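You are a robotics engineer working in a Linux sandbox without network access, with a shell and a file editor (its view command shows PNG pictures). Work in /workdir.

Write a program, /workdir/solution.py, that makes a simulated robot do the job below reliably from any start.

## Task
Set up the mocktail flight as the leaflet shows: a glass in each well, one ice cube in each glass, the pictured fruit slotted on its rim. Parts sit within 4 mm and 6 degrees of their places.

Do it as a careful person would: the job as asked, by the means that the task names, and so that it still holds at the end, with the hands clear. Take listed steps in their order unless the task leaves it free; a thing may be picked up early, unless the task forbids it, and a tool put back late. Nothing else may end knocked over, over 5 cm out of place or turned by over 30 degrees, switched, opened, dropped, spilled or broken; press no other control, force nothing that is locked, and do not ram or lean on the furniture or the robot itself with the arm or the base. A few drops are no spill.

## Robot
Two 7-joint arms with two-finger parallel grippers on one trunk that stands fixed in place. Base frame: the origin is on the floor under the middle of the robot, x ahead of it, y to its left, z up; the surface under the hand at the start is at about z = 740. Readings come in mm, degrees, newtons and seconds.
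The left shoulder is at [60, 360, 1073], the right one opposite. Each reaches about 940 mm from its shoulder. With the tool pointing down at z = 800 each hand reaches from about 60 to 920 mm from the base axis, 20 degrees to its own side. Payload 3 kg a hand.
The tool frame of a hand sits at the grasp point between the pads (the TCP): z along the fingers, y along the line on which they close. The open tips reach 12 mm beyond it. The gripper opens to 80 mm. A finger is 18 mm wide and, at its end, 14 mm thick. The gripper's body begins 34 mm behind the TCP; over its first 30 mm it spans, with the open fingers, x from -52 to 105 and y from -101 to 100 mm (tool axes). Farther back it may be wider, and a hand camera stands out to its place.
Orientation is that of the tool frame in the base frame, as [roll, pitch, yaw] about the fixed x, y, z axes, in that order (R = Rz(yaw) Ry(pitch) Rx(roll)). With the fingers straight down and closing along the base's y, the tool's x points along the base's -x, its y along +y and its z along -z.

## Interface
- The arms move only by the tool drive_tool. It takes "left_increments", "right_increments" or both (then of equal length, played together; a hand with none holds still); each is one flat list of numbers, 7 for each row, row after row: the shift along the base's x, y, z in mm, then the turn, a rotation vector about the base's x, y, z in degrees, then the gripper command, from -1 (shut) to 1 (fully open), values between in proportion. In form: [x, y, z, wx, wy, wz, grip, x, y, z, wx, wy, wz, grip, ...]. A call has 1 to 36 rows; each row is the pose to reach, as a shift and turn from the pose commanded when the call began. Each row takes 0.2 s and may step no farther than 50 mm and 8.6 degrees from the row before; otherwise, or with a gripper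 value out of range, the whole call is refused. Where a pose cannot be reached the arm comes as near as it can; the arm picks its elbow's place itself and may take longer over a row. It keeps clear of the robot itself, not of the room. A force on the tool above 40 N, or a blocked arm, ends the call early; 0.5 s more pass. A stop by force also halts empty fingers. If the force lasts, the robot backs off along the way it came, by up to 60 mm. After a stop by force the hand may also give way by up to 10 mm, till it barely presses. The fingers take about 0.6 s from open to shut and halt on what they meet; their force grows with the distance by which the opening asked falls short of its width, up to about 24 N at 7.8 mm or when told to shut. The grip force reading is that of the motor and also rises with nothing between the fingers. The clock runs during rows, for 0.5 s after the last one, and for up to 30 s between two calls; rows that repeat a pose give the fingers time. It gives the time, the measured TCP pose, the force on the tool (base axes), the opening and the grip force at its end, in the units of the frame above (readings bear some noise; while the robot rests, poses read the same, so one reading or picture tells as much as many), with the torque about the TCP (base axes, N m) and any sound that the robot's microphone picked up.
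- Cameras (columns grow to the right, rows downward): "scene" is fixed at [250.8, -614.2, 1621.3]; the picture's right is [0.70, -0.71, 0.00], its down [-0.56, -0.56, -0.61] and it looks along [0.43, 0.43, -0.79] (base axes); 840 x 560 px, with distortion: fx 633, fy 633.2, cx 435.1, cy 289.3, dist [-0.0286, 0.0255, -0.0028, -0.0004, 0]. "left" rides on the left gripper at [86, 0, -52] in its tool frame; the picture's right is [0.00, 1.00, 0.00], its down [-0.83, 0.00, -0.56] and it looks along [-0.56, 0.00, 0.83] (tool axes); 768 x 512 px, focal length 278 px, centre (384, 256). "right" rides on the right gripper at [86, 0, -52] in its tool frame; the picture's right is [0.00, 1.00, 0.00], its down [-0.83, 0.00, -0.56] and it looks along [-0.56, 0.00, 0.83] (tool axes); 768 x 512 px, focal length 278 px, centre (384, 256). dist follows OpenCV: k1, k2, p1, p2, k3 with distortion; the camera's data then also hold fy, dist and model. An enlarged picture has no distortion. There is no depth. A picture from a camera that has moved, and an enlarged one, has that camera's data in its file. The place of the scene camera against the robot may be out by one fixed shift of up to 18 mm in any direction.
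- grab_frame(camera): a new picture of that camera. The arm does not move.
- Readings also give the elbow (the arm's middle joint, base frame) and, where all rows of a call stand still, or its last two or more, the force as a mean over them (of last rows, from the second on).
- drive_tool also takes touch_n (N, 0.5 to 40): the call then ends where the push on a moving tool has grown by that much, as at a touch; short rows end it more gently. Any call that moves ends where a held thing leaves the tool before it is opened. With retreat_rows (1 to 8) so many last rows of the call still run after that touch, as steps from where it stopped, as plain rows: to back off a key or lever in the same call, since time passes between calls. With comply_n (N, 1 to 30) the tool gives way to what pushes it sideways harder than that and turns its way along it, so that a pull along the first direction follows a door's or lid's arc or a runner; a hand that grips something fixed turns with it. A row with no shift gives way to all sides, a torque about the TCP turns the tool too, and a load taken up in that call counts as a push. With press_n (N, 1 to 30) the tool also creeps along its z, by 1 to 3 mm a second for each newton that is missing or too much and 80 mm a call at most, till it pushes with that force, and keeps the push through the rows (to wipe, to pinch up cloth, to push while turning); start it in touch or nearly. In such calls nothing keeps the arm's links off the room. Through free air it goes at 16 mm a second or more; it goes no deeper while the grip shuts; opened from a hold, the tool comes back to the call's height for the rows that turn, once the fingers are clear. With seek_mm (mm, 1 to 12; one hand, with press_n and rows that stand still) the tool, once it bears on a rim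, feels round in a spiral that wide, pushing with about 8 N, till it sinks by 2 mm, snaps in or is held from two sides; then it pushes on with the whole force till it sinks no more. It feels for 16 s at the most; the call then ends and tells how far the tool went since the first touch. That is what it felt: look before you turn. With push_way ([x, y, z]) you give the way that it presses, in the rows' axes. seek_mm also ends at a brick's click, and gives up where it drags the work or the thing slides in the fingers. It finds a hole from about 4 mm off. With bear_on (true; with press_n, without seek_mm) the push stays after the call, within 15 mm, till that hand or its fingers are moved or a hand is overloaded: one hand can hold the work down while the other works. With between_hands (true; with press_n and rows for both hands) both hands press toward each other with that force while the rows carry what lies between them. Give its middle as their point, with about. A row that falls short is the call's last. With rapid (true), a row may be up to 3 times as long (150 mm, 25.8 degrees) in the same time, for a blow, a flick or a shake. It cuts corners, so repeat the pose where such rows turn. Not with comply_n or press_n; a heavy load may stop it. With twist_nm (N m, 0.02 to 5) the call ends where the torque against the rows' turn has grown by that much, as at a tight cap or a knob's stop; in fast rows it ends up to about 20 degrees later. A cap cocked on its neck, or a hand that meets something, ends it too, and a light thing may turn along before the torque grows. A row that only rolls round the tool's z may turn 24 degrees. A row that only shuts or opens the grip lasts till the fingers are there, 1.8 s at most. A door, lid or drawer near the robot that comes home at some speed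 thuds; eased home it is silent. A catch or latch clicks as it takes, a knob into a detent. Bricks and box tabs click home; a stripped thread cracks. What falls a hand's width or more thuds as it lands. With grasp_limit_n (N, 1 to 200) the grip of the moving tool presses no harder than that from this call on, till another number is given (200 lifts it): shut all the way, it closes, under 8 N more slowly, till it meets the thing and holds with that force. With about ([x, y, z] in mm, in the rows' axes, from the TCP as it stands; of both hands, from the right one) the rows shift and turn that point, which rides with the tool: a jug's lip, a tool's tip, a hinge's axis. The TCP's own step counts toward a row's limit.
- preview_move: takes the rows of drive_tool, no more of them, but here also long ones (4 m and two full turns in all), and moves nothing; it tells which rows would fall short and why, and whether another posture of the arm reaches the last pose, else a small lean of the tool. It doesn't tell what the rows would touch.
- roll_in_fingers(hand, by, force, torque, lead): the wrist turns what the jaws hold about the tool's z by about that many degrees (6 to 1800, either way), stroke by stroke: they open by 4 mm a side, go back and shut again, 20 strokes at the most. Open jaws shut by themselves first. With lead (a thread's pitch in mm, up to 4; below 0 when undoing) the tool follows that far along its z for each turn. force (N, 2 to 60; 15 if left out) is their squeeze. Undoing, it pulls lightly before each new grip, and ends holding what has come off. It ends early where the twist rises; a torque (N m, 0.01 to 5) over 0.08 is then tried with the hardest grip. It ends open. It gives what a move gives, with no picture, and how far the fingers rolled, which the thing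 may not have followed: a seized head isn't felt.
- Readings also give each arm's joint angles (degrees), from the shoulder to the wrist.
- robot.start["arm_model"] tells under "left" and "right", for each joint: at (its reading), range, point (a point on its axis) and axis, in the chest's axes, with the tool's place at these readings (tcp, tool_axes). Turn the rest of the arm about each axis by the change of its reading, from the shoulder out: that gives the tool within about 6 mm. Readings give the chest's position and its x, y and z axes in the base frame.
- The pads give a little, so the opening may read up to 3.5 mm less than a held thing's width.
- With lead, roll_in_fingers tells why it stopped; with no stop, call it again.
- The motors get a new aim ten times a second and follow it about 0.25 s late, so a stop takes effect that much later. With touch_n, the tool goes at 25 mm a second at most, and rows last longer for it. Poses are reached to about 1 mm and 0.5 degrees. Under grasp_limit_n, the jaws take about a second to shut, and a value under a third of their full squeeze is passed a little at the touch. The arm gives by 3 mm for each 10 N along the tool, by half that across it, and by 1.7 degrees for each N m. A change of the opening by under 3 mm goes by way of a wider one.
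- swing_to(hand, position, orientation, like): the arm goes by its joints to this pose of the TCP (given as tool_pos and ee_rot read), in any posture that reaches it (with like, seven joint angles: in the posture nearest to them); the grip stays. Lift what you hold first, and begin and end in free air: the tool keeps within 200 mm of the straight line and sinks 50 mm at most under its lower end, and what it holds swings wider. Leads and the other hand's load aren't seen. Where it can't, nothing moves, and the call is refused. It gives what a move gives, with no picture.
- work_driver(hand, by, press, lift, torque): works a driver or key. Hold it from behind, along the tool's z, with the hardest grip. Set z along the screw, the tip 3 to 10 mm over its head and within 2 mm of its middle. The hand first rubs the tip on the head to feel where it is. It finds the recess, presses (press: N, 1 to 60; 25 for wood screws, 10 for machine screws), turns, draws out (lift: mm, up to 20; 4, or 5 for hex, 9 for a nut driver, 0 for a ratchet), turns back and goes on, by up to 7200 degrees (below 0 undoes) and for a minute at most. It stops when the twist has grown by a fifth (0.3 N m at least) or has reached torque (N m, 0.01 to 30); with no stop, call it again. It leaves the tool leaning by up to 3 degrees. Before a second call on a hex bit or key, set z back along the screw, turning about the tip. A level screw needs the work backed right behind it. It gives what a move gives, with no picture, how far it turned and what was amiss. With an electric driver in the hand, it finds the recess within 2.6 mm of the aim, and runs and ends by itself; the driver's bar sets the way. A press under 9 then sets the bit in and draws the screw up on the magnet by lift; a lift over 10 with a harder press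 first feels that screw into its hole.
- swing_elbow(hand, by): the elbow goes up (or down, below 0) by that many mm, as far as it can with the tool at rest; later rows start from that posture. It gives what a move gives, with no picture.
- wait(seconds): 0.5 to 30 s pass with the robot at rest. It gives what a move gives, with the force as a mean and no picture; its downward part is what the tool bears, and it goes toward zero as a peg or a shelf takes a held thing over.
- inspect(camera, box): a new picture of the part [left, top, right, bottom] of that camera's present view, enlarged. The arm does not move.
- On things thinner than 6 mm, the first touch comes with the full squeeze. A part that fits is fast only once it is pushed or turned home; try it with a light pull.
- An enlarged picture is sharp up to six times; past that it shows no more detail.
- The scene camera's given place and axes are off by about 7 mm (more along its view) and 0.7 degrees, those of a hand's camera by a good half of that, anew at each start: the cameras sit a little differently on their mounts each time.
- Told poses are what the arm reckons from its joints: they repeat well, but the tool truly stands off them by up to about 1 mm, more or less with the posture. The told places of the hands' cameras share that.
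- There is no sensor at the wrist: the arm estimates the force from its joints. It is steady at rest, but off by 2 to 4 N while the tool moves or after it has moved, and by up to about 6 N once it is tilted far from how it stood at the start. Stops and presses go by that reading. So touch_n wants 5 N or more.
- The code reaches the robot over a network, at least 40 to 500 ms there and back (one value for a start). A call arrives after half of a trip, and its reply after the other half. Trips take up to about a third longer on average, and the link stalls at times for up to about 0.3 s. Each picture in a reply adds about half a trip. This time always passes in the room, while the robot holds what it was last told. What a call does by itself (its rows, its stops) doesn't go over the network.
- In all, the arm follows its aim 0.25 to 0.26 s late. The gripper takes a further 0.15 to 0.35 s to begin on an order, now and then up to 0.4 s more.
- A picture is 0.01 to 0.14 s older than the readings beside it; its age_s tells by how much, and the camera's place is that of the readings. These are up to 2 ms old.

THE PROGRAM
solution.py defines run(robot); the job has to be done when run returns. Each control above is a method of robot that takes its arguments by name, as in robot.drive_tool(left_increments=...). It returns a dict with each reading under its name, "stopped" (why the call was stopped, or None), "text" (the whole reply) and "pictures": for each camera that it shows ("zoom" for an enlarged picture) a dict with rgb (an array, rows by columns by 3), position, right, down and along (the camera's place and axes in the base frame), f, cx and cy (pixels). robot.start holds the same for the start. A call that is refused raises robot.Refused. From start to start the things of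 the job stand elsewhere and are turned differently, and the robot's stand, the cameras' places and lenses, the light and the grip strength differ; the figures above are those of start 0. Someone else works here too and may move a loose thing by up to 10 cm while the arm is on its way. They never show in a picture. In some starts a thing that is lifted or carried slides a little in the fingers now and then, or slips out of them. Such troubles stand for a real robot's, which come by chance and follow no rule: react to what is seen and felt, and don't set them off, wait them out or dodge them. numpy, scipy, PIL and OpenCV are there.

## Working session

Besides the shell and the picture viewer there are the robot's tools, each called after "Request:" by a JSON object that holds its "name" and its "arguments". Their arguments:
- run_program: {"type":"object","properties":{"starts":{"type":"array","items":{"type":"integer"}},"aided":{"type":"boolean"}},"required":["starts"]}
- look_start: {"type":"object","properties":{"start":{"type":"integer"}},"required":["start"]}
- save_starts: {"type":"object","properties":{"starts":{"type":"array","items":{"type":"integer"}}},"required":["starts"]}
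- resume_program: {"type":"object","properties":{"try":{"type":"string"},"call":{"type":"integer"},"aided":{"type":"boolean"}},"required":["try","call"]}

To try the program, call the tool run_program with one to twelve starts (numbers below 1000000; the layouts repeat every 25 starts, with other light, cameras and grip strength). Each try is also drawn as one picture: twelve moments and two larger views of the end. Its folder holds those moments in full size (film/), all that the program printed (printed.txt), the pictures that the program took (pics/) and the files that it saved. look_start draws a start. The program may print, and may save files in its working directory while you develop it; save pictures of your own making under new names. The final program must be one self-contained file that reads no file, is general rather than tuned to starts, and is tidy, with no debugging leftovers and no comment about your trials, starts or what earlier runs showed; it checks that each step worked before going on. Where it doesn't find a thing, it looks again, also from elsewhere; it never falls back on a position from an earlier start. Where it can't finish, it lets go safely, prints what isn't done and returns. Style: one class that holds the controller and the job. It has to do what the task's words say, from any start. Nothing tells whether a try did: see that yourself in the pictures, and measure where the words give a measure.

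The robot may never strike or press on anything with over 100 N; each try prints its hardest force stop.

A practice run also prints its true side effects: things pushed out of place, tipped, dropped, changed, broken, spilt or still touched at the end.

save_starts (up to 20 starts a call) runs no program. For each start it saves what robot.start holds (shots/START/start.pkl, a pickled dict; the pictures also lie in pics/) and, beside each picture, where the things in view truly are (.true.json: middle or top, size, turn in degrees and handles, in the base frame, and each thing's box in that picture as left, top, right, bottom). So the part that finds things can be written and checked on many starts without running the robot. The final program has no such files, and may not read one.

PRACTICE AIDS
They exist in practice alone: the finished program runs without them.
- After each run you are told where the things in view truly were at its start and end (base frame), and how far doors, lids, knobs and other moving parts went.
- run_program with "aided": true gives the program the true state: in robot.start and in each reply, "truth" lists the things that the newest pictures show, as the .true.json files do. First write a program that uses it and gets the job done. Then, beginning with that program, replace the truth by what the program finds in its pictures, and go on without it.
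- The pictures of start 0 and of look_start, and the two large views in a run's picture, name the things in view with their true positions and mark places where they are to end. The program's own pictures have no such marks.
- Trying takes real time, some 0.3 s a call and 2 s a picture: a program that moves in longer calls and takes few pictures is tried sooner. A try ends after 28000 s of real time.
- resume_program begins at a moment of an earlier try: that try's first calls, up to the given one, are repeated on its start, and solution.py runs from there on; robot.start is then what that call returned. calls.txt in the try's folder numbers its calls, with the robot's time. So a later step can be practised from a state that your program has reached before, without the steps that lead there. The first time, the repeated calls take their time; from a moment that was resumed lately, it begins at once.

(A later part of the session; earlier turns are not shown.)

View /workdir/tmp/a.png

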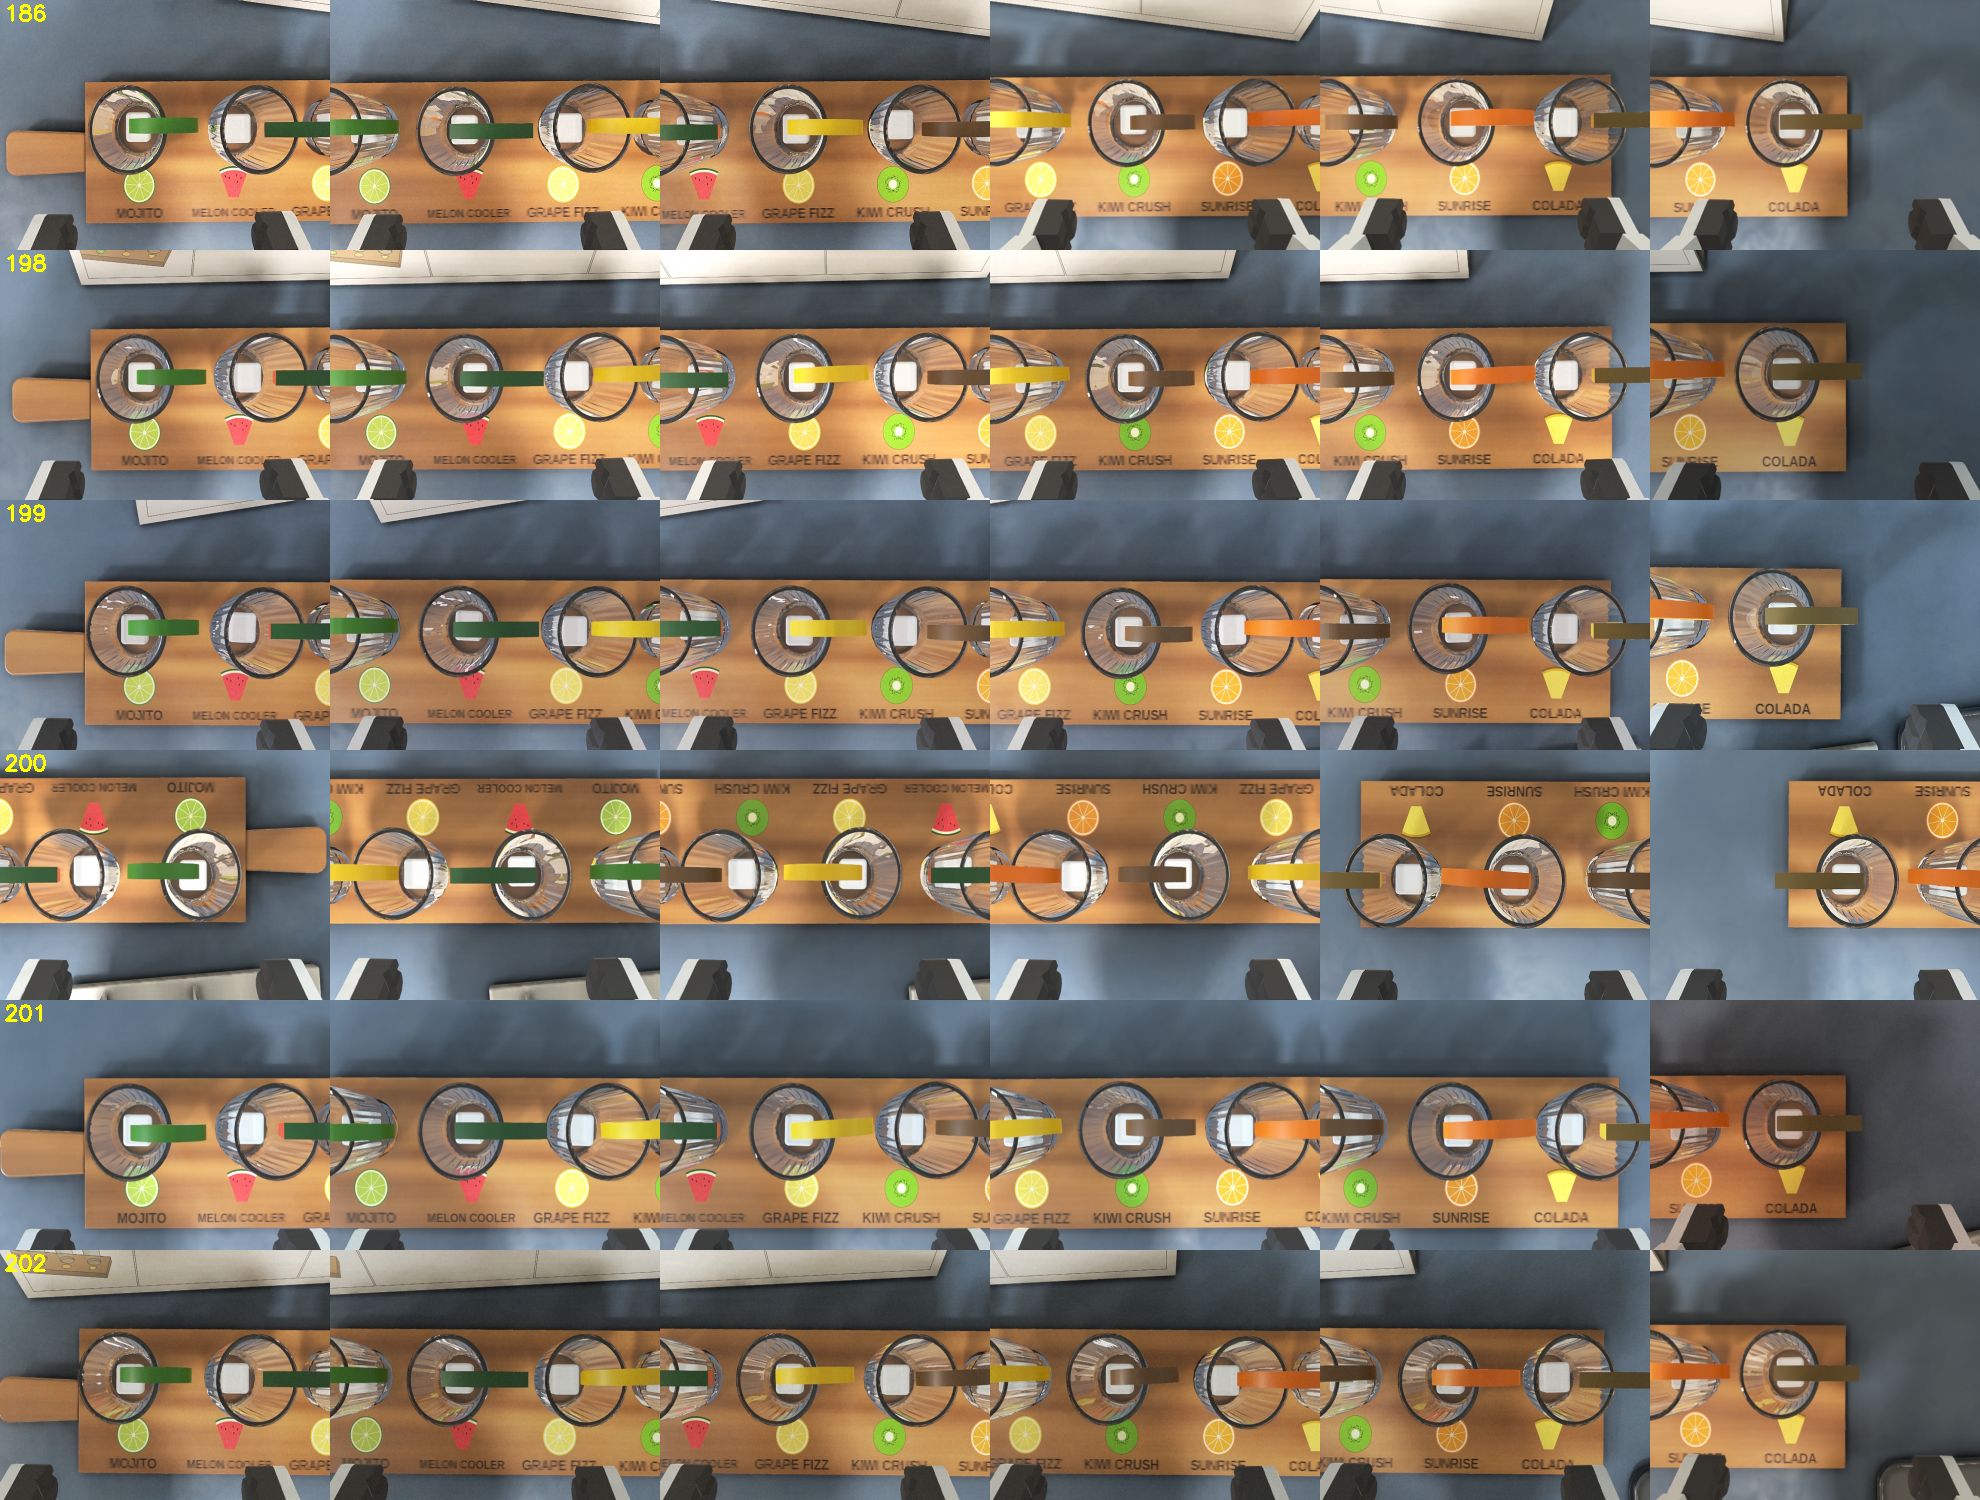

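View /workdir/tmp/b.png

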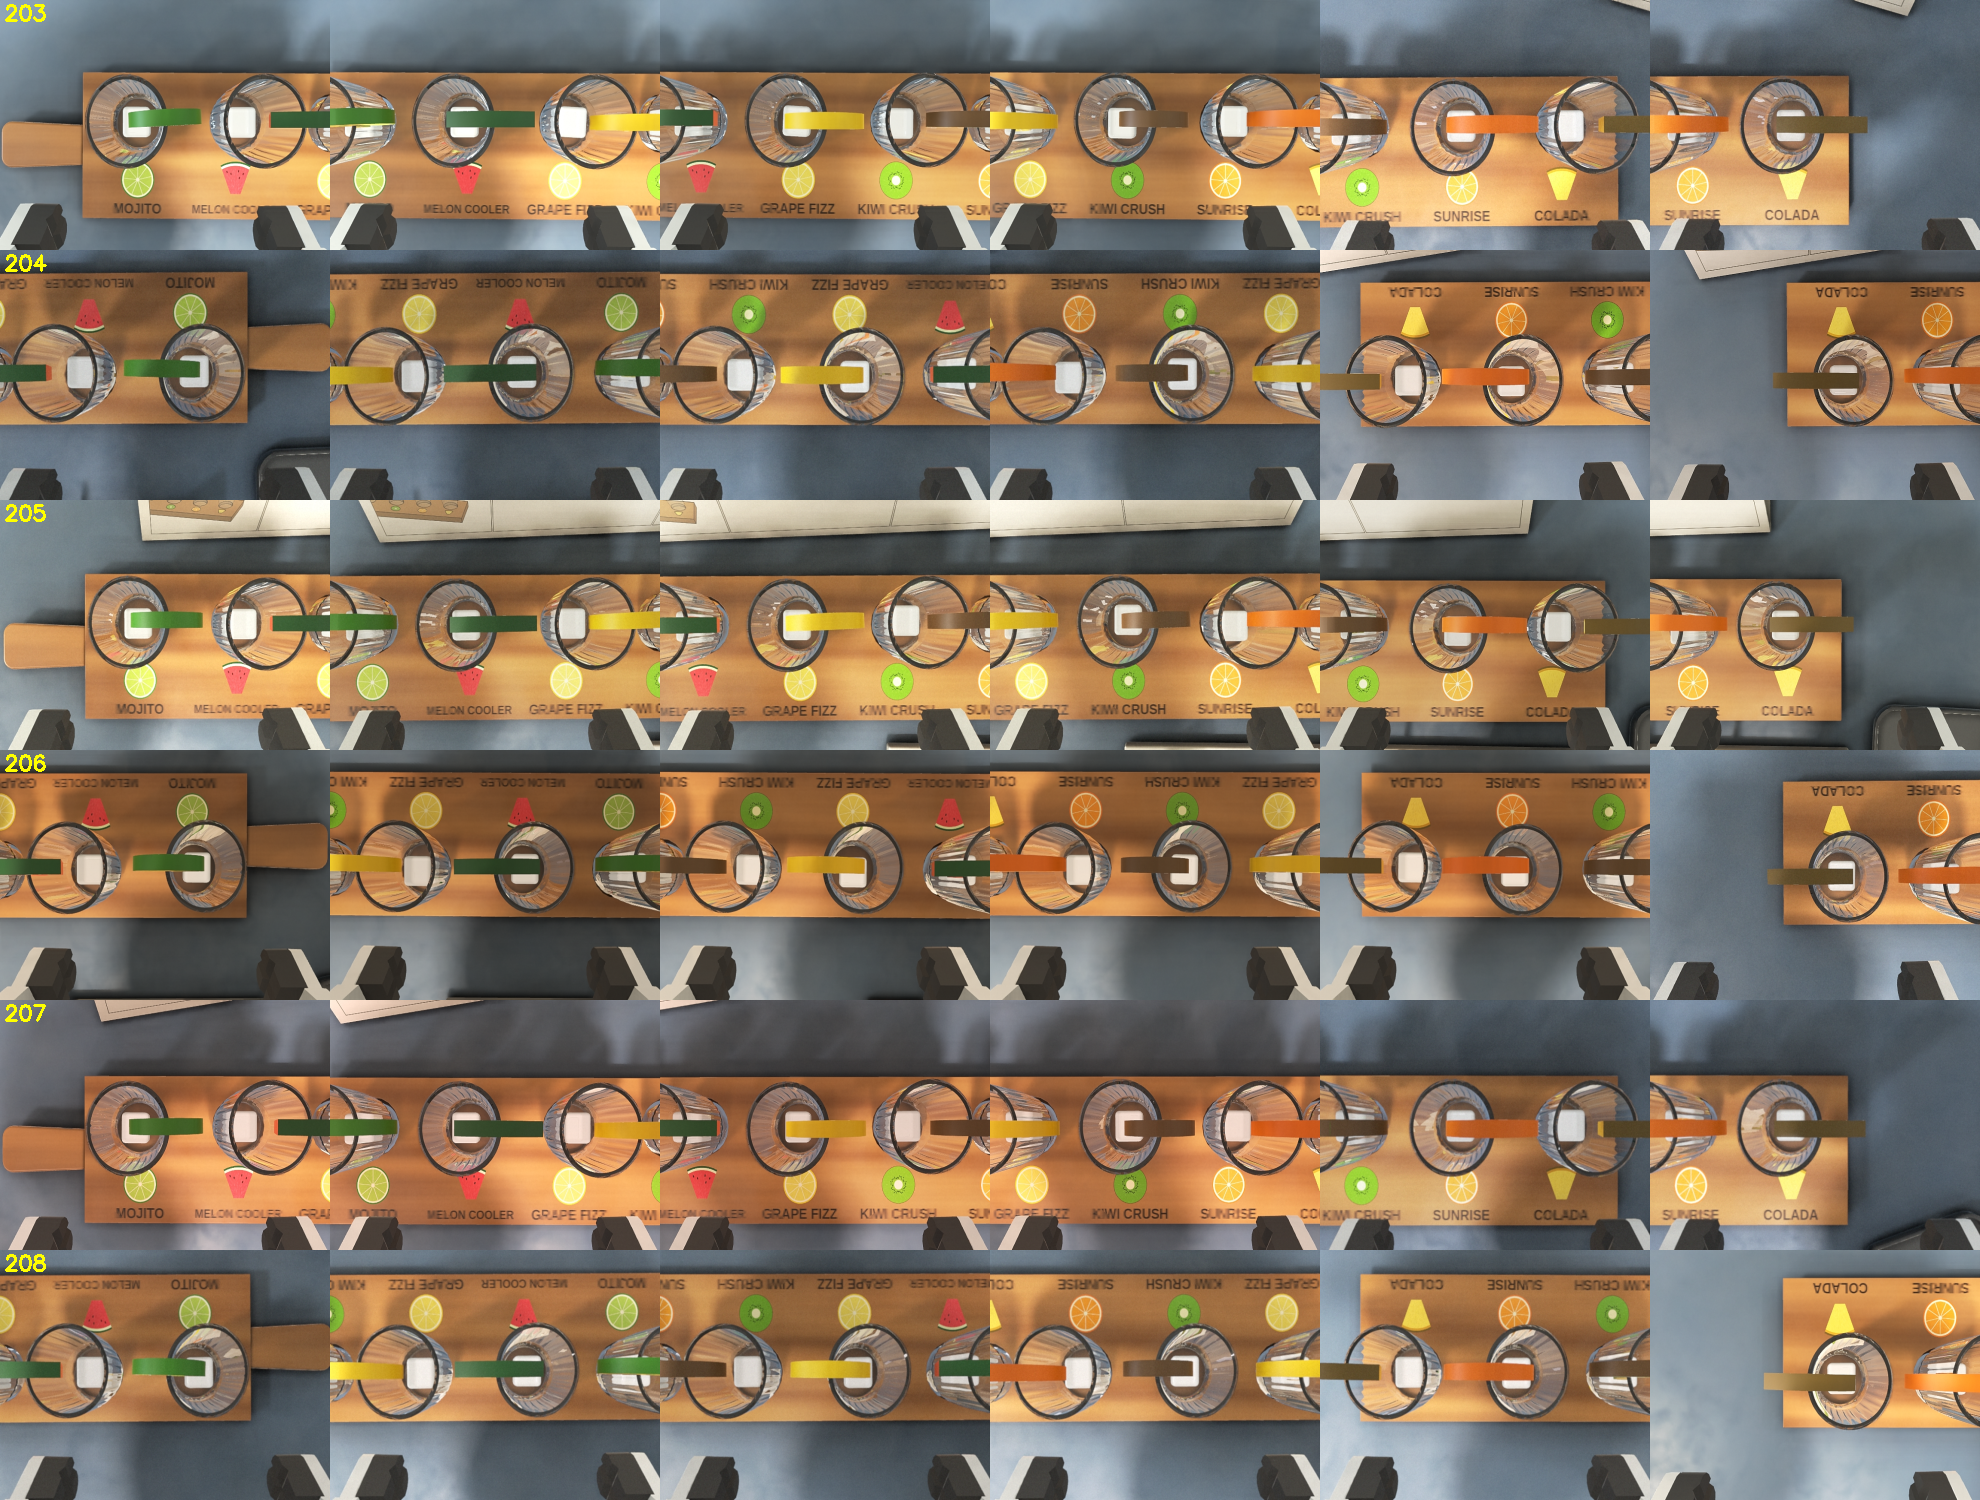

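```bash
cd /workdir && wc -l solution.py && python3 -c "import ast;ast.parse(open('solution.py').read());print('parses')" && ls bak8 && cmp solution.py bak8/solution.py && echo same_as_tested; grep -n "^class \|^def " solution.py | head -20; grep -n "truth\|open(\|pickle\|imwrite\|imread" solution.py | head
```

```text
2115 solution.py
parses
p0_head.py
p1_move.py
p2_see.py
p3_plan.py
p4_job.py
solution.py
same_as_tested
64:def turn(vector):
68:def turn_vector(matrix):
72:def yawed(angle):
76:def yaw_of(rot):
81:def heading_of(vector):
85:def lean_of(rot):
89:def is_fallen(part):
93:def is_flat(part, slope=10):
97:def wrap(angle, period):
101:def leaning(heading, lean, roll=0):
106:def tool_rot(heading, tilt):
111:def at_height(point, z):
115:def apart(a, b):
119:def unit(vectors):
123:def lattice(*axes):
127:def thing_at(kind, pos, yaw=0.0):
131:def middle_of(part):
135:def part_round(kind, middle, rot):
139:def to_world(frame, points):
143:def to_local(frame, points):
```

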